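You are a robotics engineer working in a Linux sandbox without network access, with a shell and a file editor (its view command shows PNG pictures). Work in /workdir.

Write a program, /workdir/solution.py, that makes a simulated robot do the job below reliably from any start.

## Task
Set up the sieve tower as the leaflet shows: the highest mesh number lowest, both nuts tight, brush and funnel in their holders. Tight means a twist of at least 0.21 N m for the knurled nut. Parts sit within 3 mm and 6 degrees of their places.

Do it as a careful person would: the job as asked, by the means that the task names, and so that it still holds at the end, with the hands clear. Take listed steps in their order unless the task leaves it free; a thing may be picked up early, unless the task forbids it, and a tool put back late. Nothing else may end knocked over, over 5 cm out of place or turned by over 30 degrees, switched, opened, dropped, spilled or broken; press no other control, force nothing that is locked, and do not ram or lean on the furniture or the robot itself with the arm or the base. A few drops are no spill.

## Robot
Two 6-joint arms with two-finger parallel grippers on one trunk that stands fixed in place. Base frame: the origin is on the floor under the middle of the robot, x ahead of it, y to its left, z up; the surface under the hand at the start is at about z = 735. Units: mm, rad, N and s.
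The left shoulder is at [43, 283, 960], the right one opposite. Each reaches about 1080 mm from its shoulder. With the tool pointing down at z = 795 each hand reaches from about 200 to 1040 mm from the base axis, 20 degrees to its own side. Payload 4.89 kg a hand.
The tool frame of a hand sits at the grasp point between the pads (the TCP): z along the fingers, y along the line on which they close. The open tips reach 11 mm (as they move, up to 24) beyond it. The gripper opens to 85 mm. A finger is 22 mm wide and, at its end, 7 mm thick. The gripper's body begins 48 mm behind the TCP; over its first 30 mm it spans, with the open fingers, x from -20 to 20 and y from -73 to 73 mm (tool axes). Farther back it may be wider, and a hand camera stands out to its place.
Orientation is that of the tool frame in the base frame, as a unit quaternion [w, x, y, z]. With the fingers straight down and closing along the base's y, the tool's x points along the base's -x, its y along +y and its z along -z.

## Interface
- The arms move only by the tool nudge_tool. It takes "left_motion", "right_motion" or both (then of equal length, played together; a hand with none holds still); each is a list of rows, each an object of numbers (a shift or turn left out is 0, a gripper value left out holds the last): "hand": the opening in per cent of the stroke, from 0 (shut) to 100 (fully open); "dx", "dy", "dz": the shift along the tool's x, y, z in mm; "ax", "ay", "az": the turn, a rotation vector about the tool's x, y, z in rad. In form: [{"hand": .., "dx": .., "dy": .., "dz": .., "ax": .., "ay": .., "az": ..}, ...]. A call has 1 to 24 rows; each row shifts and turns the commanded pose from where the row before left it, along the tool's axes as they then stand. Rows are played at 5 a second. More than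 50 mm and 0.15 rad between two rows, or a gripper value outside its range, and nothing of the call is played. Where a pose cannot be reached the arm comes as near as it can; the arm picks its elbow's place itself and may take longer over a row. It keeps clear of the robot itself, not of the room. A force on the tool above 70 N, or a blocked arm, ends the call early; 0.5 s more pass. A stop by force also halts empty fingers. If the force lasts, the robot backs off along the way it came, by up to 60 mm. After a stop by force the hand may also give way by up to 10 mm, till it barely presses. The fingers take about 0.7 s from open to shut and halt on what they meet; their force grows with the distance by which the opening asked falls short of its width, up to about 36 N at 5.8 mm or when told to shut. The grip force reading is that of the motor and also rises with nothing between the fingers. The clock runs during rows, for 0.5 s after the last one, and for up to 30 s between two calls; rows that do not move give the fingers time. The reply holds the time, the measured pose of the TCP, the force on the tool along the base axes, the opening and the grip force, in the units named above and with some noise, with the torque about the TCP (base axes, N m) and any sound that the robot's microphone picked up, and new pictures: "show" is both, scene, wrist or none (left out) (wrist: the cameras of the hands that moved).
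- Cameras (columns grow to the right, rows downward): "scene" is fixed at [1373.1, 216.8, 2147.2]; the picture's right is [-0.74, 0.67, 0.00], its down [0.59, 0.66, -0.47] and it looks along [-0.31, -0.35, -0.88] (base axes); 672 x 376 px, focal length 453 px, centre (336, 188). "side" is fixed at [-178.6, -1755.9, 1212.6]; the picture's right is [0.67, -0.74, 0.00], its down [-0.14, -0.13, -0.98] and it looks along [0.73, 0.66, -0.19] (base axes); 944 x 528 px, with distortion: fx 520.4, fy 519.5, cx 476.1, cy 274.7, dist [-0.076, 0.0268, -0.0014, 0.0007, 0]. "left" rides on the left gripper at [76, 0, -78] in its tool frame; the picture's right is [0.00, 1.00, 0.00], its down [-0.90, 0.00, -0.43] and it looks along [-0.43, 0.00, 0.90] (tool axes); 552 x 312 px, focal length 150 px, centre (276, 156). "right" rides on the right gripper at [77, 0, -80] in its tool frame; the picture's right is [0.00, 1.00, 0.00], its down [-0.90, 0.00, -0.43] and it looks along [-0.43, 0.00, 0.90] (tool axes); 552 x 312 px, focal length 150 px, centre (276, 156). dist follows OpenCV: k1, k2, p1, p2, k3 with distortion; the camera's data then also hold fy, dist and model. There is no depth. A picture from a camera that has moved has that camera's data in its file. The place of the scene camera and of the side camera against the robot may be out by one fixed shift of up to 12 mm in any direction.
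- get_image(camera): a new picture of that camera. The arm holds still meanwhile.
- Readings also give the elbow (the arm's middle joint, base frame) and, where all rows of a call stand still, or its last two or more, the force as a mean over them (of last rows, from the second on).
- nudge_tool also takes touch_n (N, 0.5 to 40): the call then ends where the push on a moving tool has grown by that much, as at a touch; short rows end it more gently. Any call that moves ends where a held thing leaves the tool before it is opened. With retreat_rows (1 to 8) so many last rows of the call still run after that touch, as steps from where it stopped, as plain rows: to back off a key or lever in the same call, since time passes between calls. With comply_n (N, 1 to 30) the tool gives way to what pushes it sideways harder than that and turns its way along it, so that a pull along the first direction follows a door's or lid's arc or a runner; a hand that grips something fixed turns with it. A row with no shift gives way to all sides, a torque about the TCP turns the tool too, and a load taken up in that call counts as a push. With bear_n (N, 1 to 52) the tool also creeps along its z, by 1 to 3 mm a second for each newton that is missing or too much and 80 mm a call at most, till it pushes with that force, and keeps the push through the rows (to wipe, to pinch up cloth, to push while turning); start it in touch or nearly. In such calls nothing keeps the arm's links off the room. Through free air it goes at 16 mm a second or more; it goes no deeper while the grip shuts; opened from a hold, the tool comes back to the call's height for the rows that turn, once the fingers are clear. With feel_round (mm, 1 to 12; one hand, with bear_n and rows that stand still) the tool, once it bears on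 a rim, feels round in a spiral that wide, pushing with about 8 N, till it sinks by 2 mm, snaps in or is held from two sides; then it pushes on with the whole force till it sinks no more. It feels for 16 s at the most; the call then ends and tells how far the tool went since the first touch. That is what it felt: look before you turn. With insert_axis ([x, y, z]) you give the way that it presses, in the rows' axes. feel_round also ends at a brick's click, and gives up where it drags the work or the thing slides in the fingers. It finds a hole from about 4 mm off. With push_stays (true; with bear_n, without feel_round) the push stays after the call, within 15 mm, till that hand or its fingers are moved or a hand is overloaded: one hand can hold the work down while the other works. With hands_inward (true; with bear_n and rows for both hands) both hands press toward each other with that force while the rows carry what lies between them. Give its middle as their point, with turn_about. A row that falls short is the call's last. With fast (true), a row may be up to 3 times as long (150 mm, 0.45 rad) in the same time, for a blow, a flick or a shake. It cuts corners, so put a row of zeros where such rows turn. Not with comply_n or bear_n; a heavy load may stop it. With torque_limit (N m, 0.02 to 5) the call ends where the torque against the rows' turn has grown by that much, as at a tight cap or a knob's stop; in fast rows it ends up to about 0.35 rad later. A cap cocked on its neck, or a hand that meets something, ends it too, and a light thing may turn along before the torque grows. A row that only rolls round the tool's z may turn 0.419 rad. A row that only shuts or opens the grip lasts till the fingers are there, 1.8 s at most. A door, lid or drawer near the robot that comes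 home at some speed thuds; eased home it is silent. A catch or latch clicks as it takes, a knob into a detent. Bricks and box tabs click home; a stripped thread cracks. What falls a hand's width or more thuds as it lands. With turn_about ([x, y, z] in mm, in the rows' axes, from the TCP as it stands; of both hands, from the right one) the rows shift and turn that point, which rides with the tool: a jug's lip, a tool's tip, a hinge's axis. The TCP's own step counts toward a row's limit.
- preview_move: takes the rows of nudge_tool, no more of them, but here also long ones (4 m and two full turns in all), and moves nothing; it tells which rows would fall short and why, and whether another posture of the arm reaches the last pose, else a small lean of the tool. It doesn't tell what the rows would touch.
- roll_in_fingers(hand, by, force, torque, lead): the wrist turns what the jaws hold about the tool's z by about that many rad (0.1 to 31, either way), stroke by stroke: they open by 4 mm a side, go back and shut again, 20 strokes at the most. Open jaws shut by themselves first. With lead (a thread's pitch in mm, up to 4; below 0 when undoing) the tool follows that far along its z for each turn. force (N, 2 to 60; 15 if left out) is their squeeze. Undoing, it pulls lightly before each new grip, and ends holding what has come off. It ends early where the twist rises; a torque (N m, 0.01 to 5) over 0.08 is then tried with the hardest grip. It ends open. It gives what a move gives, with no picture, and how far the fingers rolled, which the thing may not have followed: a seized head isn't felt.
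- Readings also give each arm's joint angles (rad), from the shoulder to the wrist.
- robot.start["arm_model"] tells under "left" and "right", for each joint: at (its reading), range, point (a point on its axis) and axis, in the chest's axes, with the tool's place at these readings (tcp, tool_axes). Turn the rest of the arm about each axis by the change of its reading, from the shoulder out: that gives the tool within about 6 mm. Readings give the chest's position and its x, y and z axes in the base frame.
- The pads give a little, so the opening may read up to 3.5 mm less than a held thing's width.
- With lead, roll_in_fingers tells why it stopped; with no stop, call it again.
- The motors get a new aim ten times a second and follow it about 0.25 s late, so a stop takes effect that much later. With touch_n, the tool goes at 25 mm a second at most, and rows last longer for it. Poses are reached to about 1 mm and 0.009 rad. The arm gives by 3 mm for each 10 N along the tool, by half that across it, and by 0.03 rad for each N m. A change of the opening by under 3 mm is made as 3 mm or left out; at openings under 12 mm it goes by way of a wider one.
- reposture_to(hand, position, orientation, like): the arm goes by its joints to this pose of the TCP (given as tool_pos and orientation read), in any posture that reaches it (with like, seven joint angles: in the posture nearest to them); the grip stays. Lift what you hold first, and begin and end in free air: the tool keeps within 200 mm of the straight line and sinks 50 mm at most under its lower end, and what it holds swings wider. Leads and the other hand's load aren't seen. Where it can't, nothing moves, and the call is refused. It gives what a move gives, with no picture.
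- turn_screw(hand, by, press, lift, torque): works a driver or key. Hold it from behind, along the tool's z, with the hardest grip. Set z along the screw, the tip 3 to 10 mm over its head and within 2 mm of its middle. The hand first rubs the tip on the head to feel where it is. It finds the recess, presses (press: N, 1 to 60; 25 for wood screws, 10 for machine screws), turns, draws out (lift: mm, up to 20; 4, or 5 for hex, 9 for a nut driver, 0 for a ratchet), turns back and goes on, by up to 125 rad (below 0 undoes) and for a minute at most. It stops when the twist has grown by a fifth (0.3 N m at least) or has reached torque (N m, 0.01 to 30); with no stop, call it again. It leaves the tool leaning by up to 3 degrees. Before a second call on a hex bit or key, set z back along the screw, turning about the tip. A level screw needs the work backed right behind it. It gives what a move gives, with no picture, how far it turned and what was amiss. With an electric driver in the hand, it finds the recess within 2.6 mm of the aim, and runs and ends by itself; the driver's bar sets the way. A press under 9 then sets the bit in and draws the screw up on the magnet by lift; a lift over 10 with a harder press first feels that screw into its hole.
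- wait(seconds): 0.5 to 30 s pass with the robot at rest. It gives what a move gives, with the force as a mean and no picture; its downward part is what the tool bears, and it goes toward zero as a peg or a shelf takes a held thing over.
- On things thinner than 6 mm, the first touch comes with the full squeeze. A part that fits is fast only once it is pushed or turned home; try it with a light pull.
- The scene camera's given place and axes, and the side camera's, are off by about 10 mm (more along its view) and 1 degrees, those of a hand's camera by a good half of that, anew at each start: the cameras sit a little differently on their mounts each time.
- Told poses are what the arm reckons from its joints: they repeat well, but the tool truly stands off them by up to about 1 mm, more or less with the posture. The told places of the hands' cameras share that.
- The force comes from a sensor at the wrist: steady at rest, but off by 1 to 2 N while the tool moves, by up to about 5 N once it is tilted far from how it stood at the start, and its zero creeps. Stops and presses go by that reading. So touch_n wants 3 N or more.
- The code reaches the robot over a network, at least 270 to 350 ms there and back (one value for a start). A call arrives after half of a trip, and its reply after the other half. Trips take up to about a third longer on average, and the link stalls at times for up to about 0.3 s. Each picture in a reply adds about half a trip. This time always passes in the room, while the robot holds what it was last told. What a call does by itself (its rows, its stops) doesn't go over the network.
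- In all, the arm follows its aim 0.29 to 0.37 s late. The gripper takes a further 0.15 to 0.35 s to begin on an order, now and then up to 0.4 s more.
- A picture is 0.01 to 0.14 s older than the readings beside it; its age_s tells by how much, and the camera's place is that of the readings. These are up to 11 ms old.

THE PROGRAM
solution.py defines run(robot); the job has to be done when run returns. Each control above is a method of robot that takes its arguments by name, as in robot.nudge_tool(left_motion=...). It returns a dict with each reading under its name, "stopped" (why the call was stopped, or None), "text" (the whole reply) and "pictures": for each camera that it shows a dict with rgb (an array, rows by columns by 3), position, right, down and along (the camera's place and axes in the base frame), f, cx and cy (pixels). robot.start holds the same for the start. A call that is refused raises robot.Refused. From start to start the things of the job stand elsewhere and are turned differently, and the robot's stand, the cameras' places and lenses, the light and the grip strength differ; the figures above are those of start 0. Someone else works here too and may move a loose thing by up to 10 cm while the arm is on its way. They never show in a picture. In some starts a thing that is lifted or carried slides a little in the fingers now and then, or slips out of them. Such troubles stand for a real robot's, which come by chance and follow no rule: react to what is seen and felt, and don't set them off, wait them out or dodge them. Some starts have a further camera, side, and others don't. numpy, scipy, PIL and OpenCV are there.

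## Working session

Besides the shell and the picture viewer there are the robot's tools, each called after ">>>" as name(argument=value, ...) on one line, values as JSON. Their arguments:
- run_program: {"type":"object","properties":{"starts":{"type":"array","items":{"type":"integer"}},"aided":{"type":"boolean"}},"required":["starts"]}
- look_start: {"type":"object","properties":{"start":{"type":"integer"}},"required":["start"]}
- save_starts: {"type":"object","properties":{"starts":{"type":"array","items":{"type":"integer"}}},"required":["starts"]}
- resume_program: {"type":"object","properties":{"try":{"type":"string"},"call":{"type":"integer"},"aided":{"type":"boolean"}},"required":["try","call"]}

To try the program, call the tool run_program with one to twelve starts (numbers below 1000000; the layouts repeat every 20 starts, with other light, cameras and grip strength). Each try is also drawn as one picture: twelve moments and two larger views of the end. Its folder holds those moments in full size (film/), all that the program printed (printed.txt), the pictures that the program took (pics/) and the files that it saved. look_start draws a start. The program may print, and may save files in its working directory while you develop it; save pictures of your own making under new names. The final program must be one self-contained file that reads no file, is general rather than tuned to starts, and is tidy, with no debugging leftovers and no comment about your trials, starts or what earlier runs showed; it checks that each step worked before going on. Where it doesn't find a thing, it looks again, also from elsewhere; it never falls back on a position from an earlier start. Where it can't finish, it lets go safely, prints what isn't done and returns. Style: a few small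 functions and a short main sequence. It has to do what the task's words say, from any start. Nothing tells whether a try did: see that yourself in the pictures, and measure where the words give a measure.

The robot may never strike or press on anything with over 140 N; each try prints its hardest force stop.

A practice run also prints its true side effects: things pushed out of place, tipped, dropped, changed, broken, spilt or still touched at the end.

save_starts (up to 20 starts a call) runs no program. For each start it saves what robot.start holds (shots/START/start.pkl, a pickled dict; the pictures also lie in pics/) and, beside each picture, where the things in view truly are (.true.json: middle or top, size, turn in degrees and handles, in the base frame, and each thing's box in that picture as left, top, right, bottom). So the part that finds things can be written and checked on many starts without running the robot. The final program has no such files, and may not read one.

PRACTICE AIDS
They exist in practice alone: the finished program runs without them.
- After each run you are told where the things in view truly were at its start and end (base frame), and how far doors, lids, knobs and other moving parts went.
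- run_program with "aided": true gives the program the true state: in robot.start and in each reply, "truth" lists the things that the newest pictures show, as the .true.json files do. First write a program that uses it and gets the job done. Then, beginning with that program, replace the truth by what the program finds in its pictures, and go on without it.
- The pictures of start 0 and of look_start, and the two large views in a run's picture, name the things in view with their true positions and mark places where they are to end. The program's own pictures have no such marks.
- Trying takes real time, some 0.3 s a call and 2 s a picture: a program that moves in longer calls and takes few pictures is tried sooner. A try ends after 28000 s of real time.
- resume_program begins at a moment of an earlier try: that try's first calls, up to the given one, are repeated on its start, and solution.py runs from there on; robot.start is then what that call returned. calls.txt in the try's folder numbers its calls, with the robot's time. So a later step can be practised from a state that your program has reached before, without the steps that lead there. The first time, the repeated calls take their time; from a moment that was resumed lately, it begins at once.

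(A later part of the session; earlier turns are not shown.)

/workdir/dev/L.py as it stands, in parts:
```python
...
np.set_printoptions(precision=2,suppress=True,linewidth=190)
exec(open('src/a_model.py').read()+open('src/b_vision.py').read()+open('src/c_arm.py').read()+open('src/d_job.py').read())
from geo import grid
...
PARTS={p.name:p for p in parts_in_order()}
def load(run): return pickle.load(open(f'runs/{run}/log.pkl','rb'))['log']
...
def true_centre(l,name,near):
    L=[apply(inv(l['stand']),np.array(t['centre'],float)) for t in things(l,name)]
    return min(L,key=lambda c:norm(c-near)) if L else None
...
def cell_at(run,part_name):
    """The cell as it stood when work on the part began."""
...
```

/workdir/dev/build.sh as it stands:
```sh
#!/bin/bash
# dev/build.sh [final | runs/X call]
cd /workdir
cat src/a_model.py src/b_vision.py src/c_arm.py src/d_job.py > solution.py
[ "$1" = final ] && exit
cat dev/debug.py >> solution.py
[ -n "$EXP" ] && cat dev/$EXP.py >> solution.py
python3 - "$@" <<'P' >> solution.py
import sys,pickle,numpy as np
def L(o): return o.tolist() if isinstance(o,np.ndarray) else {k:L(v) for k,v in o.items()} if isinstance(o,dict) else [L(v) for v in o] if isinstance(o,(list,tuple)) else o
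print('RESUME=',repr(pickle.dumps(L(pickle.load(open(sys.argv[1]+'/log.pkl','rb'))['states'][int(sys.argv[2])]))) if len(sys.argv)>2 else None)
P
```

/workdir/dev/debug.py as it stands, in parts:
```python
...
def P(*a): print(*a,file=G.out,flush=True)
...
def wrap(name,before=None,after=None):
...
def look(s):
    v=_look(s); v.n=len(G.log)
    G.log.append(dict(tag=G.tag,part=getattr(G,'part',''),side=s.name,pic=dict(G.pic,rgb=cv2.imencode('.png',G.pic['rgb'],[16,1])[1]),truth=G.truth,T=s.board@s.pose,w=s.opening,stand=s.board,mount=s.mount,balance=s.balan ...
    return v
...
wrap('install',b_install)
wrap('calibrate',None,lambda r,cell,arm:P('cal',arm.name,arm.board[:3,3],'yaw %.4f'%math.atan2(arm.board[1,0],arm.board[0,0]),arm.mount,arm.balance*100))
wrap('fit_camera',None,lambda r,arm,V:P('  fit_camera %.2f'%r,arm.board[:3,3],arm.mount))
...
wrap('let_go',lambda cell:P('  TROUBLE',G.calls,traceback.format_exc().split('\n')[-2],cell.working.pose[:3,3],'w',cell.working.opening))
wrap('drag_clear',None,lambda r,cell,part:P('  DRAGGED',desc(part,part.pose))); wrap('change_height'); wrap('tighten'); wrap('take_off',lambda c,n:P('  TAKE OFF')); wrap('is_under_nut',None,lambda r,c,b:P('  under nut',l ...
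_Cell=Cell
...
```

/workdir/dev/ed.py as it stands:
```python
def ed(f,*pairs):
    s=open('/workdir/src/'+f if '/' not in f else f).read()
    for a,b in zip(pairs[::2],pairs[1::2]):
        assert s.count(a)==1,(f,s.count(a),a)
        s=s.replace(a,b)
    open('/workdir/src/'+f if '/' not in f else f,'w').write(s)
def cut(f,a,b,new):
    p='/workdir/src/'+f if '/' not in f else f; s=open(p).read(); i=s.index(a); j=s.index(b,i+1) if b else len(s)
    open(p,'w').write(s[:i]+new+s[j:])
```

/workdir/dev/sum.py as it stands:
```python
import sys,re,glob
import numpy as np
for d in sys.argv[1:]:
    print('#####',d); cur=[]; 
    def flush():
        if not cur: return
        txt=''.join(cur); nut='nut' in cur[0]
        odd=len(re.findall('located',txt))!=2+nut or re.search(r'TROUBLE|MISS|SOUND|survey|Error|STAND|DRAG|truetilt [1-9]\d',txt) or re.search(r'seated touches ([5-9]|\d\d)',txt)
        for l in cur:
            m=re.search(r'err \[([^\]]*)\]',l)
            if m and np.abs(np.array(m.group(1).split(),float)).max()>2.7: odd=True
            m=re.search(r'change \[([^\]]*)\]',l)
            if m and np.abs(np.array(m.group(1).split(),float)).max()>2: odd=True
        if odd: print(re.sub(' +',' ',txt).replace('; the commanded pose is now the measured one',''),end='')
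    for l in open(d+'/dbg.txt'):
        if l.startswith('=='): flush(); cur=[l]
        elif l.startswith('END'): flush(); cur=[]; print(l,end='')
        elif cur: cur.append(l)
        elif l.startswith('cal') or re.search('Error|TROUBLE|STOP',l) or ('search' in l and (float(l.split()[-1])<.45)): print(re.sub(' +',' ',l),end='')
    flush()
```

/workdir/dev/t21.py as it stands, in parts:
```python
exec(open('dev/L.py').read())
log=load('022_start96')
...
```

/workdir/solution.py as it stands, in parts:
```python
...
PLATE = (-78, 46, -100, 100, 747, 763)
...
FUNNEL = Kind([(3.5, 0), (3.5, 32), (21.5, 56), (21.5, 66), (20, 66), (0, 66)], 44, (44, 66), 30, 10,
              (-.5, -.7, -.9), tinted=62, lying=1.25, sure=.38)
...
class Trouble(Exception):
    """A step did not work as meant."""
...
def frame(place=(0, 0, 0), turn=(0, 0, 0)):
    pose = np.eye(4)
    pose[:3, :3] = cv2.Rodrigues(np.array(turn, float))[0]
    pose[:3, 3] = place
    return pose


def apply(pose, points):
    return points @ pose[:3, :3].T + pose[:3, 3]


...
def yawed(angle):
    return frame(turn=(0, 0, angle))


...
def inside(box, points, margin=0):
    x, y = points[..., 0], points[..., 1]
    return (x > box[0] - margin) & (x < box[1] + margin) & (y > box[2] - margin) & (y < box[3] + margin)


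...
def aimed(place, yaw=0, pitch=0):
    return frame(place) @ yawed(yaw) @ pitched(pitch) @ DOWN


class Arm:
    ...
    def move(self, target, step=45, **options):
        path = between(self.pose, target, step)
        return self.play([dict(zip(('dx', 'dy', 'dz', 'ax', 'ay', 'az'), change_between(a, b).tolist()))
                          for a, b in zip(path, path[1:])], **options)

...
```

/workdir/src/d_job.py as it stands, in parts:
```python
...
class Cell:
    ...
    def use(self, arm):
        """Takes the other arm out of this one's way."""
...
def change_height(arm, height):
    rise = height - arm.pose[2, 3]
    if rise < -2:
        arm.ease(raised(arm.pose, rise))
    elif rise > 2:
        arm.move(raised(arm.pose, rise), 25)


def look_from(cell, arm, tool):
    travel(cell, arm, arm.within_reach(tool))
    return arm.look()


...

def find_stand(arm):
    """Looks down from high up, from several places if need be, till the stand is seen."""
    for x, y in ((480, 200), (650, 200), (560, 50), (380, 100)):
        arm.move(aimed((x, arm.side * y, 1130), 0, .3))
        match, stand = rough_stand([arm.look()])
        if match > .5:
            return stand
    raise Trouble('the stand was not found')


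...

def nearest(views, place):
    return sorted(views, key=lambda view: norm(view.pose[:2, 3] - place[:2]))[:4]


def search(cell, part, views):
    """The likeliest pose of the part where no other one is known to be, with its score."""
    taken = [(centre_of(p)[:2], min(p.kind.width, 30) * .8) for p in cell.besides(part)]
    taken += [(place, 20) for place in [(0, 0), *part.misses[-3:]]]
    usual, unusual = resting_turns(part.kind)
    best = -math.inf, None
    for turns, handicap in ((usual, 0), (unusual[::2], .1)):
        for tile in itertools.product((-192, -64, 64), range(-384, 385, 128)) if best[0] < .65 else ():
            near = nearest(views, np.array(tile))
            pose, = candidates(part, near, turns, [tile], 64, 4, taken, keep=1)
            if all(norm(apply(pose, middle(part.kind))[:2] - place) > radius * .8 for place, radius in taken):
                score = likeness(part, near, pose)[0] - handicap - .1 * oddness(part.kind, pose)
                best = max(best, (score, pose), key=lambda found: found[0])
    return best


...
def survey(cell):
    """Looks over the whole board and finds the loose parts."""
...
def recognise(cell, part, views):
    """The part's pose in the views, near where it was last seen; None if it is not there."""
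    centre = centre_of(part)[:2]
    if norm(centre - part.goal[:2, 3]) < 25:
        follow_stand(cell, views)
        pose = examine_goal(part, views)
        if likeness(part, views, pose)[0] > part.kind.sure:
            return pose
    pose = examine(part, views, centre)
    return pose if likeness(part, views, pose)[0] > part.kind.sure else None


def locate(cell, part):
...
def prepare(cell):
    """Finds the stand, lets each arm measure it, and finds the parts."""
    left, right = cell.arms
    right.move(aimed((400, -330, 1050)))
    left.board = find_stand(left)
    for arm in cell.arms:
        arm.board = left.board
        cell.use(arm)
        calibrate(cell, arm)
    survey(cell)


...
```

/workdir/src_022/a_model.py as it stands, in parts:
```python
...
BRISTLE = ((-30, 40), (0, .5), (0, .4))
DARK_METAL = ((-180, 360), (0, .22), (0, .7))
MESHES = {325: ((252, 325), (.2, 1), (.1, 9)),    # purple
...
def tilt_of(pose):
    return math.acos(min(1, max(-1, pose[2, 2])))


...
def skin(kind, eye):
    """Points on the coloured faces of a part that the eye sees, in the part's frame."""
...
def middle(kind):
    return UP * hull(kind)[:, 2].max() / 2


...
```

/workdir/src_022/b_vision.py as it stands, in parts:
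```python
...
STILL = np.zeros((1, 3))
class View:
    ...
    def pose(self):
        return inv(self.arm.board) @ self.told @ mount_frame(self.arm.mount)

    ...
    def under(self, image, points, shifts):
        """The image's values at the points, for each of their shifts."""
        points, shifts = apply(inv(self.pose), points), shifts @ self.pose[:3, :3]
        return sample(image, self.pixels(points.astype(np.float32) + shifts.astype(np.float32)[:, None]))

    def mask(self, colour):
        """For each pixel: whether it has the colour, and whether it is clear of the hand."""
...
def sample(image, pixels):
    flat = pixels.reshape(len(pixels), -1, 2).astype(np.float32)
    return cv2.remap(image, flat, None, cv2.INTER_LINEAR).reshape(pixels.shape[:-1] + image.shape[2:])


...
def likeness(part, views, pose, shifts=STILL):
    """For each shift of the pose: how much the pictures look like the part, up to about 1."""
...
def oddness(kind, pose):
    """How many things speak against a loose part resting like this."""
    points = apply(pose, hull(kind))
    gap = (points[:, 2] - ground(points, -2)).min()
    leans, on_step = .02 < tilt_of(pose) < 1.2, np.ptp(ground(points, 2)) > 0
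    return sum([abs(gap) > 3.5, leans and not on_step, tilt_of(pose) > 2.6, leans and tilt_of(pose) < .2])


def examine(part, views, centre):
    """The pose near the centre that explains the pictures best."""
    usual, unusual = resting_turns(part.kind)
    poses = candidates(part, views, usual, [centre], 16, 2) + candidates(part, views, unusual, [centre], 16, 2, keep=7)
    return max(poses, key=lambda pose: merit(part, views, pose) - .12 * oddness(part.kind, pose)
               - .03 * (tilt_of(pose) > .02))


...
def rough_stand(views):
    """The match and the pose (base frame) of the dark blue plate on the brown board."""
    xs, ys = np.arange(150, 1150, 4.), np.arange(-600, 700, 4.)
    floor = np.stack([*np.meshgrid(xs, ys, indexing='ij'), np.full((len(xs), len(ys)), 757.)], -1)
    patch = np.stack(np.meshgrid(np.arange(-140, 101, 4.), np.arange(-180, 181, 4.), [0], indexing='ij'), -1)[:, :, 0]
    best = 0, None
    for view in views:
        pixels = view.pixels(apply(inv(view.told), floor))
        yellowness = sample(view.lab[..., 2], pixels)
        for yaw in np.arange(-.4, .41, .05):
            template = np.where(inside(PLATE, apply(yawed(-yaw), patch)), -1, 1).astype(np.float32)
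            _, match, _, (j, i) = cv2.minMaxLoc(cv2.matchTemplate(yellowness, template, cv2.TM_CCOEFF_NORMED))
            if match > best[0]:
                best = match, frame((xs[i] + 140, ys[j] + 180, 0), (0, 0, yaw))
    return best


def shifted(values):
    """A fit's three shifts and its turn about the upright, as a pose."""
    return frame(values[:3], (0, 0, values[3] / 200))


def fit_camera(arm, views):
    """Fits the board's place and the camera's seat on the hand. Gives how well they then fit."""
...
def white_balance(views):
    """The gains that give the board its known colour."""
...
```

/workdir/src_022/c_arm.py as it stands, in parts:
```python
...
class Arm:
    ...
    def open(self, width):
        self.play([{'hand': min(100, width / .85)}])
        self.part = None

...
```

```bash
cd /workdir; cat > dev/t22.py <<'E'
import glob,re,numpy as np,collections
R=collections.defaultdict(list)
for f in sorted(glob.glob('runs/0*/dbg.txt')):
    n=int(f.split('/')[1][:3])
    if n<16: continue
    part=None
    for l in open(f):
        if l.startswith('=='): part=(re.match(r'== (.*?) call',l) or [None,part])[1]
        m=re.search(r'(located|MISS goal|MISS) .*tilt (\d+) like ([\d.\-]+).*?(err \[([^\]]*)\] truetilt (\d+)|unseen)',l)
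        if m and part:
            e=np.linalg.norm(np.array(m.group(5).split(),float)) if m.group(5) else 999
            k=part.split()[-1] if 'sieve' not in part else 'sieve'
            R[k,'true' if e<6 else 'false', 'lying' if int(m.group(2))>30 else 'up'].append(float(m.group(3)))
for k in sorted(R):
    v=sorted(R[k]); print(k,len(v), v[:14] if k[1]=='true' else v[::-1][:14])
E
python3 dev/t22.py; for s in 81 83 87 89 90 93 94 95 97 98; do python3 dev/sum.py runs/022_start$s; done > /tmp/s22.txt; wc /tmp/s22.txt; grep -E "^#####|^==|TROUBLE|MISS|survey|DRAG|STAND|END|NONE" /tmp/s22.txt | cut -c1-150 | grep -B1 -E "TROUBLE|MISS|survey|STAND|END|NONE|####"
```

```text
('bar', 'false', 'up') 2 [0.35, 0.34]
('bar', 'true', 'up') 134 [0.48, 0.52, 0.6, 0.61, 0.61, 0.61, 0.62, 0.62, 0.63, 0.63, 0.63, 0.64, 0.64, 0.64]
('brush', 'false', 'lying') 10 [0.47, 0.38, 0.38, 0.36, 0.36, 0.25, 0.11, 0.05, 0.05, 0.01]
('brush', 'true', 'lying') 32 [0.42, 0.55, 0.62, 0.63, 0.63, 0.63, 0.64, 0.64, 0.65, 0.66, 0.66, 0.66, 0.66, 0.66]
('brush', 'true', 'up') 82 [0.45, 0.45, 0.46, 0.47, 0.47, 0.47, 0.48, 0.48, 0.48, 0.48, 0.48, 0.49, 0.49, 0.49]
('buffer', 'false', 'lying') 3 [0.14, 0.13, 0.0]
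('buffer', 'false', 'up') 2 [0.33, 0.03]
('buffer', 'true', 'lying') 26 [0.41, 0.51, 0.51, 0.51, 0.51, 0.51, 0.52, 0.53, 0.53, 0.53, 0.53, 0.54, 0.54, 0.54]
('buffer', 'true', 'up') 200 [0.48, 0.55, 0.57, 0.57, 0.58, 0.58, 0.6, 0.6, 0.6, 0.61, 0.62, 0.62, 0.62, 0.62]
('funnel', 'false', 'lying') 24 [0.31, 0.28, 0.28, 0.28, 0.27, 0.26, 0.23, 0.22, 0.21, 0.2, 0.2, 0.19, 0.18, 0.18]
('funnel', 'false', 'up') 10 [0.23, 0.19, 0.18, 0.18, 0.18, 0.17, 0.15, 0.13, 0.13, 0.08]
('funnel', 'true', 'lying') 7 [0.32, 0.35, 0.35, 0.44, 0.46, 0.47, 0.51]
('funnel', 'true', 'up') 77 [0.49, 0.5, 0.5, 0.5, 0.5, 0.5, 0.51, 0.51, 0.51, 0.52, 0.52, 0.52, 0.52, 0.52]
('lid', 'true', 'up') 91 [0.58, 0.64, 0.64, 0.64, 0.65, 0.66, 0.66, 0.66, 0.66, 0.66, 0.66, 0.67, 0.67, 0.67]
('nut', 'false', 'lying') 95 [0.38, 0.37, 0.37, 0.36, 0.36, 0.36, 0.36, 0.35, 0.35, 0.33, 0.28, 0.28, 0.24, 0.24]
('nut', 'false', 'up') 11 [0.04, 0.04, 0.01, 0.01, 0.01, 0.01, 0.01, 0.01, 0.01, 0.01, 0.01]
('nut', 'true', 'lying') 31 [0.48, 0.5, 0.53, 0.54, 0.55, 0.56, 0.56, 0.56, 0.56, 0.57, 0.58, 0.58, 0.59, 0.59]
('nut', 'true', 'up') 302 [0.57, 0.57, 0.57, 0.58, 0.59, 0.59, 0.6, 0.61, 0.62, 0.62, 0.62, 0.63, 0.64, 0.64]
('pan', 'false', 'lying') 3 [0.79, 0.14, 0.08]
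('pan', 'false', 'up') 11 [0.64, 0.58, 0.57, 0.47, 0.45, 0.43, 0.36, 0.33, 0.31, 0.3, 0.27]
('pan', 'true', 'up') 86 [0.62, 0.63, 0.65, 0.65, 0.66, 0.67, 0.68, 0.68, 0.68, 0.68, 0.7, 0.71, 0.71, 0.71]
('sieve', 'false', 'lying') 11 [0.17, 0.07, 0.04, 0.04, 0.03, 0.02, 0.02, 0.02, 0.01, 0.01, 0.01]
('sieve', 'false', 'up') 10 [0.1, 0.09, 0.04, 0.03, 0.02, 0.02, 0.02, 0.01, 0.01, 0.0]
('sieve', 'true', 'up') 644 [0.02, 0.03, 0.72, 0.72, 0.73, 0.73, 0.73, 0.74, 0.74, 0.74, 0.74, 0.75, 0.75, 0.75]
  447  6831 33631 /tmp/s22.txt
##### runs/022_start81
== sieve 325 call 148 clock 314 real 1051
 MISS [33, 34] [ 39.8 394.9 771.6] tilt 91 like 0.04 err [ 2.6 94.1 14.7] truetilt 0
 survey 164
--
== right nut call 840 clock 1749 real 2737
END calls 1076 clock 2550 real 4810 pics 145 undone []
##### runs/022_start83
--
== brush call 930 clock 2154 real 4063
 TROUBLE 954 <run_path>.Trouble: stopped in row 5 (right hand): the held thing left the tool [ -26.2 -159.5 989. ] w 0.0
 MISS [129, 130] [ -1.5 -171.2 752.5] tilt 91 like 0.05 err [-18.7 4.1 -0.8] truetilt 89
 survey 968
END calls 1051 clock 2387 real 4311 pics 145 undone []
##### runs/022_start87
== sieve 325 call 153 clock 304 real 924
 TROUBLE 167 <run_path>.Trouble: the sieve 325 is not seen between the fingers [-50.1 252.8 772.9] w 75.7
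 MISS [36, 37] [-33.9 251.3 777.2] tilt 90 like 0.03 err [-38.9 -0.2 20.7] truetilt 0
 survey 175
--
== left nut call 981 clock 2102 real 3659
 TROUBLE 1002 <run_path>.Trouble: the left nut cannot be set down as it is held [-212.3 -304.7 762.9] w 26.1
 TROUBLE 1071 <run_path>.Trouble: the left nut did not come tight [ 0.5 68.4 963.3] w 39.4
 plan NONE
 DRAGGED [-122.2 -0.8 758.5] tilt 92
 plan NONE
 DRAGGED [-111.5 -0.7 759.1] tilt 92
END calls 1338 clock 3117 real 5829 pics 170 undone []
##### runs/022_start89
== sieve 200 call 198 clock 391 real 983
 MISS [39, 40] [ 55.3 237. 757. ] tilt 0 like 0.01 err [57.4 2.8 0.3] truetilt 0
 survey 214
--
== lid call 566 clock 1151 real 1869
END calls 1061 clock 2390 real 4449 pics 142 undone []
##### runs/022_start90
== sieve 80 call 354 clock 705 real 1498
 MISS [57, 58] [-181.4 390.3 767.8] tilt 24 like 0.04 err [-38. -51. 22.3] truetilt 0
 survey 364
--
== funnel call 1018 clock 2369 real 4728
 STAND moved [ 0.4 -0.5 -0. 0. 0. -0.4]
END calls 1116 clock 2564 real 4988 pics 145 undone []
##### runs/022_start93
--
== left nut call 940 clock 2069 real 3480
END calls 1111 clock 2578 real 4646 pics 141 undone []
##### runs/022_start94
--
== left nut call 816 clock 1868 real 3251
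END calls 1013 clock 2447 real 4616 pics 135 undone []
##### runs/022_start95
== sieve 80 call 362 clock 737 real 1525
END calls 986 clock 2319 real 4390 pics 132 undone []
##### runs/022_start97
--
== left nut call 878 clock 1818 real 3245
END calls 1085 clock 2373 real 4558 pics 138 undone []
##### runs/022_start98
== catch pan call 103 clock 178 real 984
 STAND moved [-0.9 -0.5 -0. 0. 0. 0. ]
--
== brush call 988 clock 2254 real 4549
 TROUBLE 1004 <run_path>.Trouble: the brush is not seen between the fingers [ -4.6 -304.5 807.9] w 27.7
 STAND moved [-0.3 0. -0. 0. 0. -0.1]
END calls 1062 clock 2396 real 4730 pics 135 undone []
```

```bash
cd /workdir; cat dev/exp4.py dev/keys.py | cut -c1-260; cat dev/smoke.py; cat dev/ed.py; grep -A32 "== left nut" runs/022_start87/dbg.txt | cut -c1-200
```

```text
KEYS={0: (591, 222), 1: (552, 169), 2: (307, 121), 3: (437, 276), 4: (399, 215), 5: (454, 208), 6: (478, 259), 7: (296, 266), 8: (443, 225), 9: (450, 175), 10: (436, 184), 11: (652, 118), 12: (588, 170), 13: (377, 237), 14: (466, 199), 15: (348, 37), 16: (367,
def which():
    T=[t for l in G.log[:27] for t in (l['truth']['things'] if isinstance(l['truth'],dict) else l['truth']) if t['name']=='catch pan']
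    return min(KEYS,key=lambda k:norm(np.subtract(KEYS[k],T[0]['centre'][:2])))
G.cap=4200; G.err=0; G.left=None; G.drops=0
_prepare=prepare; _seat4=seat; _tighten=tighten; _put=put; _play=Arm.play
class Done(Exception): pass
def seat(arm,kind,tool):
    a=np.random.default_rng(G.calls).uniform(0,6.28); e=G.err*np.array([math.cos(a),math.sin(a),0])
    if G.err: P('  INJECT',e)
    _seat4(arm,kind,frame(e)@tool)
def tighten(cell,nut):
    if G.skip: raise Done
    _tighten(cell,nut)
def put(cell,arm,ends):
    if G.drops: G.drops-=1; G.left=int(np.random.default_rng(G.calls).integers(4,12))
    try: return _put(cell,arm,ends)
    finally: G.left=None
def play(s,rows,**k):
    if G.left is not None and len(rows)>G.left:
        n,G.left=G.left,None; rows=[dict(r) for r in rows[:n+2]]; rows[max(n-2,0)]['hand']=min(100,(s.opening+14)/.85)
        _play(s,rows); _play(s,[{'hand':0}]); P('  FORCED DROP',s.pose[:3,3]); raise Trouble('the held thing left the tool')
    if G.left is not None: G.left-=len(rows)
    return _play(s,rows,**k)
Arm.play=play
def prepare(cell):
    _prepare(cell); N={p.name:p for p in cell.parts}; s=which(); P('  LAYOUT',s); G.skip=True
    def do(*names,err=0,drops=0):
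        for n in names:
            G.err,G.drops=err,drops
            try: install(cell,N[n])
            except Done: N[n].placed=True
            except Trouble as t: P('  GAVE UP',t)
            if 'nut' in n and N['clamp bar'].placed: is_under_nut(cell,N[n.replace('nut','buffer')]) if N[n.replace('nut','buffer')].placed else is_under_nut(cell,Part('right buffer',BUFFER,RUBBER,N[n.replace('nut','buffer')].goal,N[n.replace('nut','buffer')].
        G.err=G.drops=0
    def lay(n,*poses):
        p=N[n]; G.part=n; P('== lay',n); locate(cell,p)
        for pose in poses:
            way=plan(cell,p,p.pose,pose,ANY_PITCH)
            if way: pick(cell,p,*way); put(cell,way[0],[pose]); return
        P('  CANNOT LAY')
    def lying(n,xy,yaw):
        k=N[n].kind; pose=frame((*xy,0))@yawed(yaw)@pitched(k.lying)@frame(-middle(k)); f=apply(pose,hull(k)); return raised(pose,ground(f).max()-f[:,2].min()+1)
    def tower():
        pts=np.vstack([circle(29.5,(0,0,z))[::2,:3] for z in range(765,905,15)]); globals()['STAND_POINTS']=np.vstack([STAND_POINTS,pts])
    if s==0:
        do('clamp bar'); G.skip=False; b=N['right buffer']; install(cell,N['right nut']); real=b.pose; b.pose,b.placed=b.goal,True; check_buffer(cell,N['right nut']); is_under_nut(cell,b)
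    if s==7: do('clamp bar','left buffer','right nut','left nut')
    if s==16: do('clamp bar'); do('right buffer','left buffer','right nut','left nut',err=1.5)
    if s==4: do('brush',drops=2); do('funnel',drops=1)
    if s==5: lay('brush',*[lying('brush',(-90,y),a) for y in (0,-30) for a in (1.57,-1.57)]); tower(); do('brush')
    if s==2:
        lay('right buffer',frame((23,-70,763)),frame((25,-75,763))); lay('right nut',frame((-26,72,763)),frame((30,80,763))); do('clamp bar'); tower(); do('right buffer','right nut')
    if s==13: do('clamp bar'); do('right buffer','left buffer','right nut',err=1.1)
    if s==6: do('catch pan','sieve 325','sieve 200','sieve 150',err=1.5); do('brush',drops=1)
    if s==12: lay('right nut',*[lying('right nut',(-92,y),a) for y in (-20,-50) for a in (0,3.14)]); lay('right buffer',*[lying('right buffer',(-66,y),a) for y in (-20,0) for a in (0,3.14)]); tower(); do('right buffer','right nut')
    raise Trouble('experiment over')

KEYS={0: (591, 222), 1: (552, 169), 2: (307, 121), 3: (437, 276), 4: (399, 215), 5: (454, 208), 6: (478, 259), 7: (296, 266), 8: (443, 225), 9: (450, 175), 10: (436, 184), 11: (652, 118), 12: (588, 170), 13: (377, 237), 14: (466, 199), 15: (348, 37), 16: (367,
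def which():
    T=[t for l in G.log[:27] for t in (l['truth']['things'] if isinstance(l['truth'],dict) else l['truth']) if t['name']=='catch pan']
    return min(KEYS,key=lambda k:norm(np.subtract(KEYS[k],T[0]['centre'][:2])))
# runs solution.py against a kinematic stand-in that shows a log's pictures in order (only to catch programming errors)
import sys,pickle,os,numpy as np,cv2
from scipy.spatial.transform import Rotation as R
run,last=sys.argv[1],int(sys.argv[2]); L=pickle.load(open(f'/workdir/runs/{run}/log.pkl','rb'))['log']
class Robot:
    class Refused(Exception): pass
    def __init__(s):
        s.start=pickle.load(open(f"/workdir/shots/{int(run.split('start')[1])%20}/start.pkl",'rb')); s.r=dict(s.start,stopped=None,text=''); s.n=0
    def nudge_tool(s,**k):
        for h in ('left','right'):
            for row in k.get(h+'_motion',[]):
                q=R.from_quat(np.roll(s.r[h+'_orientation'],-1)); g=lambda *a:[row.get(x,0) for x in a]
                s.r[h+'_tool_pos']=list(s.r[h+'_tool_pos']+q.apply(g('dx','dy','dz'))); s.r[h+'_orientation']=list(np.roll((q*R.from_rotvec(g('ax','ay','az'))).as_quat(),1))
                if 'hand' in row: s.r[h+'_gripper_width']=max(row['hand']*.85,58.5 if row['hand']==0 else 0)
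        return dict(s.r)
    def wait(s,**k): return dict(s.r)
    def roll_in_fingers(s,**k): return dict(s.r,text='rose to the torque')
    def get_image(s,camera):
        if s.n>last: raise KeyboardInterrupt
        l=L[s.n]; s.n+=1; return dict(s.r,truth=l['truth'],pictures={camera:dict(l['pic'],rgb=cv2.imdecode(l['pic']['rgb'],1))})
src=open('/workdir/solution.py').read(); os.makedirs('/tmp/smoke',exist_ok=True); os.chdir('/tmp/smoke'); import types; m=types.ModuleType('sol'); sys.modules['sol']=m; exec(src,m.__dict__)
if len(sys.argv)>3: exec(sys.argv[3],m.__dict__)
try: m.run(Robot())
except KeyboardInterrupt: print('reached picture',last)
def ed(f,*pairs):
    s=open('/workdir/src/'+f if '/' not in f else f).read()
    for a,b in zip(pairs[::2],pairs[1::2]):
        assert s.count(a)==1,(f,s.count(a),a)
        s=s.replace(a,b)
    open('/workdir/src/'+f if '/' not in f else f,'w').write(s)
def cut(f,a,b,new):
    p='/workdir/src/'+f if '/' not in f else f; s=open(p).read(); i=s.index(a); j=s.index(b,i+1) if b else len(s)
    open(p,'w').write(s[:i]+new+s[j:])
== left nut call 981 clock 2102 real 3659
  located [130, 131] right [-216.4 -305.4  747.8] tilt 93 like 0.62 ex 0.75 err [-0.4  0.1  0.3] truetilt 90 
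  plan right to [-143.   -3.  756.] angles [-4.2 35.6  6.8]
  picked 132 w 26.1 shift [-0.   0.2  0. ] err [-0.4  0.3  0.4] truetilt 90
  TROUBLE 1002 <run_path>.Trouble: the left nut cannot be set down as it is held [-212.3 -304.7  762.9] w 26.1
  located [133, 134] right [-140.2    6.3  753.5] tilt 0 like 0.73 ex 0.68 err [-0.  -0.3  1. ] truetilt 180 
  plan left to [  0.  70. 935.] angles [ 0.  -0.   0.2]
  picked 135 w 26.1 shift [0.1 0.6 0. ] err [-1.1  1.4  0.9] truetilt 180
  hold 136 w 25.7 change [0. 0. 0. 0. 0. 0.] err [0.1 0.  0.7] truetilt 180 angles [-0.2 -0.2  0.1]
  seated touches 1 [1.9] [-0.2 -0.2  1.9] F [0.1, -1.5, -1.4]
  located [137, 138] left [ -0.4  70.4 941. ] tilt 0 like 0.67 ex 0.58 err [-1.3  0.9 -0.5] truetilt 180 GOAL
   roll [476.4, 167.3, 961.4] ['clock: 2343.7', 'fingers rolled: 18.675', 'strokes: 7']
   roll [475.6, 166.9, 963.7] ['clock: 2407.0', 'fingers rolled: 15.708', 'strokes: 6']
  TROUBLE 1071 <run_path>.Trouble: the left nut did not come tight [  0.5  68.4 963.3] w 39.4
  located [139, 140] left [  0.6  70.2 942.8] tilt 180 like 0.65 ex 0.56 err [-0.3  0.7  1.2] truetilt 180 
  plan left to [-140.     6.5  761. ] angles [-0.2 57.3  0.2]
  picked 141 w 26.1 shift [ 0.  -0.3 -0. ] err [-0.3  0.4  1.2] truetilt 180
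  located [142, 143] left [-140.2   -0.8  758.5] tilt 92 like 0.50 ex 0.63 err [-1.1  0.7 -1. ] truetilt 90 
  plan NONE
  DRAGGED [-122.2   -0.8  758.5] tilt 92
  located [144, 145] left [-129.5   -0.7  759.1] tilt 92 like 0.57 ex 0.75 err [-1.4  0.8 -0.4] truetilt 90 
  plan NONE
  DRAGGED [-111.5   -0.7  759.1] tilt 92
  located [146, 147] left [-118.3   -0.5  758.6] tilt 93 like 0.65 ex 0.75 err [-0.2  2.  -1. ] truetilt 90 
  plan left to [-140.   -94.2  756. ] angles [ 2.7  0.1 91.1]
  picked 148 w 26.1 shift [0.2 0.  0. ] err [ 0.  2. -1.] truetilt 90
  located [149, 150] right [-139.9  -97.6  753.5] tilt 0 like 0.87 ex 0.80 err [ 0.2 -0.2  1. ] truetilt 0 
  plan right to [  0.  70. 935.] angles [  0.    0.  -14.6]
  picked 151 w 27.7 shift [-0.   0.1 -0. ] err [ 0.2 -0.1  1. ] truetilt 0
  hold 152 w 27.7 change [0. 0. 0. 0. 0. 0.] err [-0.2 -0.4  0.1] truetilt 0 angles [-0.5  0.  -0.2]
  seated touches 1 [7.8] [0.  0.1 7.8] F [0.4, -0.3, -0.2]
  located [153, 154] left [  0.1  69.8 948.7] tilt 0 like 0.75 ex 0.73 err [-0.8  0.3  0.2] truetilt 0 
   roll [475.5, 168.1, 965.9] ['clock: 2804.9', 'fingers rolled: 18.675', 'strokes: 7']
```

```bash
cd /workdir; cat runs/0{18,20,21,22}*/dbg.txt | grep fit_camera | awk '{print $2}' | sort -n | head -12 | tr '\n' ' '; echo; cat runs/0{18,20,21,22}*/dbg.txt | grep "^cal left" | tr -d '[]' | awk '{print $3,$4,$7}' | sort -n | awk 'NR%3==1' | tr '\n' ';'
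python3 - <<'E'
import sys; sys.path.insert(0,'dev')
from ed import *
cut('b_vision.py','    best = 0, None\n    for view in views:\n        pixels = view.pixels(apply(inv(view.told), floor))','def shifted','''    yellow = seen = 0
    for view in views:
        pixels, yellowness = view.pixels(apply(inv(view.told), floor)), view.lab[..., 2]
        yellow += sample((yellowness - yellowness.mean()) * view.free, pixels)
        seen += sample(view.free, pixels)
    matches = []
    for yaw in np.arange(-.4, .41, .05):
        template = np.where(inside(PLATE, apply(yawed(-yaw), patch)), -1, 1).astype(np.float32)
        _, match, _, (j, i) = cv2.minMaxLoc(cv2.matchTemplate(yellow / (seen + .01), template, cv2.TM_CCOEFF_NORMED))
        matches.append((match, frame((xs[i] + 140, ys[j] + 180, 0), (0, 0, yaw))))
    return max(matches, key=lambda match: match[0])


''')
cut('d_job.py','def find_stand','def nearest','''def seek_board(arm):
    """Looks down from high up, from more and more places. Yields where the board seems to be."""
    views = []
    for x, y in ((480, 200), (650, 200), (560, 50), (720, 60), (380, 100)):
        arm.board = np.eye(4)
        arm.move(aimed((x, arm.side * y, 1130), 0, .3))
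        views.append(arm.look())
        match, board = rough_stand(views)
        if len(views) > 2 and match > .5:
            yield board


def calibrate(cell, arm, board):
    """Measures the board's place and the camera's seat from pictures of the stand. Tells whether they fit."""
    arm.board, arm.mount, s, views = board, np.zeros(6), arm.side, []
    high = [(-60, 60, 1120, 0, .2), (0, 0, 990, 0, 0), (0, 20, 990, 1.5, 0), (-30, 60, 990, -.75, .3),
            (0, 20, 990, -1.5, 0), (-130, 100, 990, -.6, -.3)]
    low = [(-130, 100, 880, -.6, -.3), (-130, 0, 880, 0, -.4), (-115, -30, 850, .5, -.45)]
    for stops in (high, low):
        views += [look_from(cell, arm, aimed((x, s * y, z), s * yaw, pitch)) for x, y, z, yaw, pitch in stops]
        if fit_camera(arm, views) < .5:
            change_height(arm, 1050)
            return False
    arm.balance = white_balance(views)
    return True


''')
ed('d_job.py','''    left, right = cell.arms
    right.move(aimed((400, -330, 1050)))
    left.board = find_stand(left)
    for arm in cell.arms:
        arm.board = left.board
        cell.use(arm)
        calibrate(cell, arm)
    survey(cell)
''','''    cell.arms[1].move(aimed((400, -330, 1050)))
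    known = []
    for arm in cell.arms:
        cell.use(arm)
        if not any(calibrate(cell, arm, board) for board in itertools.chain(known, seek_board(arm))):
            raise Trouble('the stand was not found')
        known = [arm.board]
    survey(cell)
''',
'''                score = likeness(part, near, pose)[0] - handicap - .1 * oddness(part.kind, pose)
''','''                doubts = oddness(part.kind, pose) + inside(PLATE, pose[:3, 3])
                score = likeness(part, near, pose)[0] - handicap - .1 * doubts
''',
'''    pose = examine(part, views, centre)
    return pose if likeness(part, views, pose)[0] > part.kind.sure else None
''','''    pose = examine(part, views, centre)
    faint = part.kind is FUNNEL and not inside(PLATE, centre, 10)       # it mirrors the board that it lies on
    return pose if likeness(part, views, pose)[0] > part.kind.sure - .12 * faint else None
''')
ed('dev/debug.py',"wrap('calibrate',None,lambda r,cell,arm:","wrap('rough_stand',None,lambda r,V:P('  rough %d %.2f'%(len(V),r[0]),r[1][:3,3]))\nwrap('calibrate',None,lambda r,cell,arm,b:","; wrap('find_stand')","")
E
cat > dev/exp5.py <<'E'

def prepare(cell):
    cell.arms[1].move(aimed((400, -330, 1050)))
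    cell.use(cell.arms[0])
    for b in seek_board(cell.arms[0]): pass
    print(open('dbg.txt').read().replace('  rough','').replace('\n',';'))
    raise Trouble('over')
E
EXP=exp5 dev/build.sh; python3 -c "import ast;ast.parse(open('solution.py').read())"; grep -h "funnel" runs/0{20,21}*/dbg.txt | head -0; python3 - <<'E'
import glob,re
for f in sorted(glob.glob('/workdir/runs/02*/dbg.txt')):
    part=None
    for l in open(f):
        if l.startswith('=='): part=l.split()[1]
        if part=='funnel' and 'MISS [' in l: print(f[14:26],l.strip())
E
```

```text
0.14 0.78 0.79 0.79 0.79 0.79 0.79 0.80 0.80 0.80 0.80 0.81 
474.8 98.8 -0.0012;476.1 97.2 -0.0008;525. 48.2 0.0017;525.4 47.7 0.0039;525.7 97.1 -0.0013;526. 98.8 0.0030;526.4 46.4 0.0002;526.6 98.8 0.0001;527.4 99.1 0.0002;575.5 49. 0.0018;624.7 148.3 0.0007;626.5 148.1 0.0004;627.3 149.1 -0.0010;725.6 47.5 0.0013;727.2 48.3 0.0022;020_start48/ MISS [124, 125] [  82.2 -161.5  760.9] tilt 75 like 0.11 err [-32.7  37.4   7.5] truetilt 85
020_start48/ MISS [134, 135] [  2.1  12.8 779.9] tilt 72 like 0.17 err [-111.6  213.9   26.1] truetilt 85
020_start48/ MISS [136, 137] [-62.  -65.7 796. ] tilt 0 like 0.17 err [-176.8  133.3   42.6] truetilt 85
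020_start48/ MISS [146, 147] [-68.6  69.7 777.1] tilt 71 like 0.20 err [-182.3  270.8   23.3] truetilt 85
020_start48/ MISS [156, 157] [-32.1  23.8 796. ] tilt 0 like 0.15 err [-146.9  222.7   42.6] truetilt 85
020_start48/ MISS [166, 167] [  1.6   8.4 776.6] tilt 71 like 0.19 err [-112.2  209.5   22.8] truetilt 85
020_start48/ MISS [168, 169] [-65.2 -63.2 779.4] tilt 77 like 0.31 err [-180.   135.8   25.9] truetilt 85
020_start48/ MISS [178, 179] [-38.1  85.3 776.9] tilt 75 like 0.22 err [-151.8  286.5   23.1] truetilt 85
020_start48/ MISS [188, 189] [-53.6  12.6 776.8] tilt 71 like 0.15 err [-168.4  211.5   23.3] truetilt 85
020_start52/ MISS [144, 145] [  65.2 -150.6  759.1] tilt 72 like 0.11 err [ 9.4 35.2 -0.3] truetilt 73
020_start52/ MISS [154, 155] [  7.3 -11.1 776. ] tilt 71 like 0.21 err [-47.4 174.3  16.4] truetilt 73
020_start52/ MISS [156, 157] [-68.5 -61.9 777.1] tilt 75 like 0.27 err [-124.4  123.6   17.7] truetilt 73
020_start52/ MISS [166, 167] [  56.2 -184.8  761.1] tilt 73 like 0.32 err [0.5 1.  1.6] truetilt 73
020_start52/ MISS [176, 177] [  3.9   6.6 776.7] tilt 70 like 0.26 err [-50.9 191.9  17. ] truetilt 73
020_start52/ MISS [186, 187] [  4.7  -8.2 777.6] tilt 72 like 0.20 err [-51.4 177.5  18.2] truetilt 73
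020_start52/ MISS [188, 189] [-68.8 -61.5 777.8] tilt 75 like 0.28 err [-124.7  124.    18.4] truetilt 73
020_start52/ MISS [198, 199] [-44.2  88.3 775.9] tilt 71 like 0.16 err [-99.2 273.5  16.2] truetilt 73
020_start59/ MISS [124, 125] [  50.3 -159.3  780. ] tilt 0 like 0.08 err [16.1 -0.6 20.2] truetilt 73
021_start64/ MISS [67, 68] [  83.  -161.   759.4] tilt 77 like 0.13 err [ 54.4 -15.9  -1.4] truetilt 72
021_start64/ MISS [77, 78] [  3.4  26.5 780.5] tilt 75 like 0.23 err [-24.6 172.2  19.4] truetilt 72
021_start64/ MISS [79, 80] [-47.8 -62.3 779.4] tilt 78 like 0.16 err [-76.3  83.   18.6] truetilt 72
022_start96/ MISS [128, 129] [ -29.6 -137.7  759.1] tilt 72 like 0.13 err [30.  39.5 -0.8] truetilt 73
022_start96/ MISS [138, 139] [ -59.4 -180.1  761.3] tilt 73 like 0.35 err [ 0.2 -2.8  1.4] truetilt 73
022_start96/ MISS [140, 141] [-68.3 -63.4 776.4] tilt 75 like 0.28 err [ -8.7 113.8  16.5] truetilt 73
022_start96/ MISS [150, 151] [-56.1  10.1 778.4] tilt 73 like 0.18 err [  2.9 188.2  18.6] truetilt 73
022_start96/ MISS [160, 161] [-45.6 -12.9 775.8] tilt 71 like 0.15 err [ 14.  164.3  15.9] truetilt 73
022_start96/ MISS [170, 171] [ -60.4 -178.6  760.4] tilt 72 like 0.35 err [-0.8 -1.4  0.5] truetilt 73
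022_start96/ MISS [172, 173] [-66.5 -62.7 779.3] tilt 77 like 0.28 err [ -6.9 114.5  19.4] truetilt 73
022_start96/ MISS [182, 183] [-42.3  -4.5 778.1] tilt 70 like 0.13 err [ 16.7 173.7  18.3] truetilt 73
022_start96/ MISS [192, 193] [-43.1  87.5 774.4] tilt 69 like 0.18 err [ 15.8 265.7  14.6] truetilt 73
```

```bash
cd /workdir; export OMP_NUM_THREADS=1; cat > dev/t23.py <<'E'
exec(open('dev/L.py').read())
p=PARTS['funnel']
def hsv(v,pts):
    h=cv2.cvtColor(v.rgb*v.arm.balance.astype(np.float32),cv2.COLOR_RGB2HSV)
    f=v.under(v.free[...,None].repeat(2,2),pts,STILL)[0,:,0]>.99
    x=v.under(v.rgb*v.arm.balance.astype(np.float32),pts,STILL)[0][f]
    return x
def st(x):
    x=np.vstack(x); h=cv2.cvtColor(x[None].astype(np.float32),cv2.COLOR_RGB2HSV)[0]
    return np.percentile(h[:,1],[10,50,90]),np.percentile(h[:,2],[10,50,90]),np.percentile((x[:,2]-x[:,0])/x.max(1),[10,50,90])
for run,pair in (('022_start96',(138,139)),('020_start52',(166,167)),('022_start96',(125,126)),('020_start48',(168,169)),('020_start52',(188,189))):
    log=load(run); V=[view(log[i]) for i in pair]
    c=true_centre(log[pair[0]],'funnel',np.zeros(3))
    pose=examine(p,V,c[:2])
    print(run,'funnel',*st([hsv(v,apply(pose,skin(p.kind,(inv(pose)@v.pose)[:3,3]))) for v in V]))
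    pl=np.array([(x,y,763) for x in (-40,-30,-20,20,30,40) for y in (-90,-50,-45,45,50,90)],float)
    print(run,'plate ',*st([hsv(view(l),pl) for l in log[pair[0]-8:pair[0]+2]]))
E
python3 dev/t23.py
```

```text
022_start96 funnel [0.04 0.11 0.25] [0.25 0.36 0.49] [-0.25 -0.11  0.09]
022_start96 plate  [0.09 0.24 0.33] [0.35 0.47 0.61] [0.01 0.24 0.28]
020_start52 funnel [0.04 0.11 0.29] [0.29 0.38 0.53] [-0.29 -0.1   0.06]
020_start52 plate  [0.07 0.25 0.3 ] [0.35 0.44 0.56] [-0.    0.24  0.29]
022_start96 funnel [0.06 0.11 0.17] [0.21 0.38 0.84] [0.05 0.11 0.17]
022_start96 plate  [0.04 0.22 0.27] [0.34 0.47 0.65] [0.   0.22 0.26]
020_start48 funnel [0.03 0.09 0.1 ] [0.85 0.94 0.99] [0.01 0.09 0.1 ]
020_start48 plate  [0.12 0.25 0.35] [0.35 0.46 0.55] [0.04 0.24 0.28]
020_start52 funnel [0.03 0.1  0.27] [0.36 0.54 1.06] [-0.27 -0.03  0.11]
020_start52 plate  [0.13 0.26 0.48] [0.32 0.41 0.51] [0.02 0.26 0.3 ]
```

```bash
cd /workdir; export OMP_NUM_THREADS=1; cat > dev/t24.py <<'E'
exec(open('dev/L.py').read())
import glob,re
p=PARTS['funnel']; out=[]
for f in sorted(glob.glob('runs/0[12][0128]*/dbg.txt')):
    if int(f[5:8])<18: continue
    part=None; pairs=[]
    for l in open(f):
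        if l.startswith('=='): part=l.split()[1]
        m=re.search(r'located \[(\d+), (\d+)\] \w+ \[([^\]]*)\] tilt (\d+)',l)
        if part=='funnel' and m and int(m[4])<10: pairs.append((int(m[1]),int(m[2]),np.array(m[3].split(),float)))
    if not pairs: continue
    log=load(f.split('/')[1]); row=[]
    for a,b,c in pairs:
        V=[view(log[a]),view(log[b])]; pose=frame(c-middle(p.kind))
        row.append([round(float(np.mean([v.under(v.mask(((-180,360),(0,s),(0,.7))),apply(pose,skin(p.kind,(inv(pose)@v.pose)[:3,3])),STILL)[0,:,0].mean() for v in V])),2) for s in (.22,.19,.17)])
    print(f[5:16],row)
E
python3 dev/t24.py
```

```text
018_start21 [[0.99, 0.98, 0.96], [0.99, 0.98, 0.97]]
018_start23 [[0.92, 0.91, 0.84], [0.96, 0.94, 0.87]]
018_start27 [[0.8, 0.8, 0.79], [0.92, 0.92, 0.92]]
018_start29 [[0.94, 0.9, 0.84], [0.93, 0.93, 0.89]]
018_start30 [[0.97, 0.96, 0.88], [0.96, 0.93, 0.9]]
018_start31 [[0.8, 0.78, 0.74], [0.97, 0.95, 0.91]]
018_start33 [[0.84, 0.81, 0.79], [0.91, 0.9, 0.82]]
018_start34 [[0.94, 0.94, 0.93], [0.91, 0.9, 0.89]]
018_start35 [[0.96, 0.92, 0.91], [0.88, 0.88, 0.85]]
018_start36 [[0.78, 0.75, 0.73], [0.92, 0.91, 0.9]]
018_start37 [[0.89, 0.86, 0.82], [0.94, 0.92, 0.88]]
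020_start40 [[0.92, 0.9, 0.88], [0.95, 0.94, 0.85]]
020_start42 [[0.95, 0.93, 0.9], [1.0, 0.99, 0.99]]
020_start44 [[0.93, 0.92, 0.86], [0.91, 0.86, 0.84]]
020_start45 [[0.94, 0.9, 0.78], [0.98, 0.97, 0.94], [0.96, 0.95, 0.89]]
020_start46 [[0.95, 0.95, 0.94], [0.95, 0.93, 0.9]]
020_start48 [[0.89, 0.88, 0.87]]
020_start52 [[0.98, 0.98, 0.96], [0.88, 0.86, 0.83]]
020_start53 [[0.88, 0.86, 0.83], [0.89, 0.84, 0.82], [0.88, 0.84, 0.81]]
020_start57 [[0.96, 0.94, 0.93], [0.98, 0.96, 0.95]]
020_start58 [[0.99, 0.99, 0.98], [0.95, 0.95, 0.95]]
020_start59 [[0.91, 0.89, 0.84], [0.96, 0.94, 0.83], [0.92, 0.89, 0.87]]
021_start64 [[0.69, 0.66, 0.6], [0.89, 0.88, 0.87]]
022_start81 [[0.95, 0.94, 0.92], [0.96, 0.95, 0.92]]
022_start83 [[0.95, 0.94, 0.93], [0.95, 0.95, 0.94]]
022_start87 [[0.98, 0.96, 0.95], [0.95, 0.94, 0.91]]
022_start89 [[0.94, 0.94, 0.93], [0.88, 0.88, 0.87]]
022_start90 [[0.93, 0.92, 0.9], [0.94, 0.93, 0.93]]
022_start93 [[0.91, 0.91, 0.87], [0.99, 0.98, 0.98]]
022_start94 [[0.96, 0.93, 0.89], [0.92, 0.91, 0.91]]
022_start95 [[0.97, 0.97, 0.95], [0.92, 0.92, 0.92]]
022_start96 [[0.88, 0.8, 0.73]]
022_start97 [[0.97, 0.96, 0.94], [0.94, 0.94, 0.92]]
022_start98 [[0.98, 0.98, 0.95], [1.0, 1.0, 0.99]]
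```

```bash
cd /workdir; export OMP_NUM_THREADS=1; python3 - <<'E'
import sys; sys.path.insert(0,'dev')
from ed import *
ed('a_model.py','DARK_METAL = ((-180, 360), (0, .22), (0, .7))','DARK_METAL = ((-180, 360), (0, .17), (0, .7))')
E
cat > dev/t25.py <<'E'
exec(open('dev/L.py').read())
for run,firsts in (('022_start96',(130,142)),('020_start52',(146,158)),('020_start48',(126,138)),('021_start64',(69,81)),('020_start59',(126,))):
    log=load(run); cell,part=cell_at(run,'funnel') if run!='021_start64' else cell_at('022_start96','funnel')
    if run=='021_start64':
        for q in cell.parts: q.pose=None
    for f in firsts:
        assert log[f]['tag']=='survey' and log[f+7]['tag']=='survey',[l['tag'] for l in log[f-2:f+10]]
        V=[view(l) for l in log[f:f+8]]; t=time.time()
        c=next(c for c in (true_centre(l,'funnel',np.zeros(3)) for l in log[f:f+8]) if c is not None)
        s,pose=search(cell,part,V)
        near=nearest(V,c); tp=examine(part,near,c[:2])
        print(run,f,'true',c,'found',apply(pose,middle(part.kind)),'%.2f'%s,'at true',apply(tp,middle(part.kind))-c,'%.0f'%math.degrees(tilt_of(tp)),'%.2f'%likeness(part,near,tp)[0],oddness(part.kind,tp),'%.0fs'%(time.time()-t),flush=True)
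E
python3 dev/t25.py
```

```text
022_start96 130 true [ -59.55 -177.23  759.89] found [ -59.75 -179.03  759.96] 0.28 at true [-0.32 -1.7   0.26] 72 0.38 0 17s
022_start96 142 true [ -59.55 -177.23  759.89] found [ -59.34 -179.21  759.09] 0.28 at true [ 0.27 -2.07 -0.93] 72 0.38 0 16s
020_start52 146 true [  55.73 -185.73  759.41] found [  56.03 -184.92  760.15] 0.17 at true [0.25 0.69 0.43] 72 0.36 0 13s
020_start52 158 true [  55.73 -185.73  759.41] found [  56.26 -185.09  759.67] 0.17 at true [0.22 0.56 0.44] 72 0.37 0 11s
020_start48 126 true [ 114.92 -198.84  753.43] found [ 107.38 -180.61  780.  ] 0.15 at true [ 4.58 -3.63 -3.09] 78 0.26 1 15s
020_start48 138 true [ 114.92 -198.84  753.43] found [ 82.51  58.83 762.1 ] 0.16 at true [ 4.7  -3.11 -2.45] 78 0.22 1 13s
021_start64 69 true [  28.58 -145.22  760.84] found [  28.14 -142.48  760.96] 0.31 at true [-0.37  0.77  0.67] 72 0.42 0 14s
021_start64 81 true [  28.58 -145.22  760.84] found [  28.15 -142.68  760.05] 0.31 at true [-0.5   1.1   0.05] 72 0.43 0 13s
020_start59 126 true [  34.21 -158.7   759.78] found [  33.35 -158.35  759.89] 0.35 at true [-1.65  0.79  0.19] 71 0.53 0 14s
```

```bash
cd /workdir; EXP=exp5 dev/build.sh; grep -H "^cal left" runs/0{18,20,21,22}*/dbg.txt | sed 's/runs.0.._start//;s/.dbg.txt:cal left//' | tr -d '[]' | awk '{printf "%d:%d,%d\n",$1%20,$2,$3}' | sort -n -u | tr '\n' ' '
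```

```text
0:725,47 1:725,46 2:475,47 3:575,147 4:526,49 5:526,48 6:526,96 7:477,96 8:627,149 9:626,47 10:575,49 11:826,49 12:727,48 13:526,98 14:526,46 15:526,48 16:525,48 17:525,47 18:627,148 19:625,46 
```

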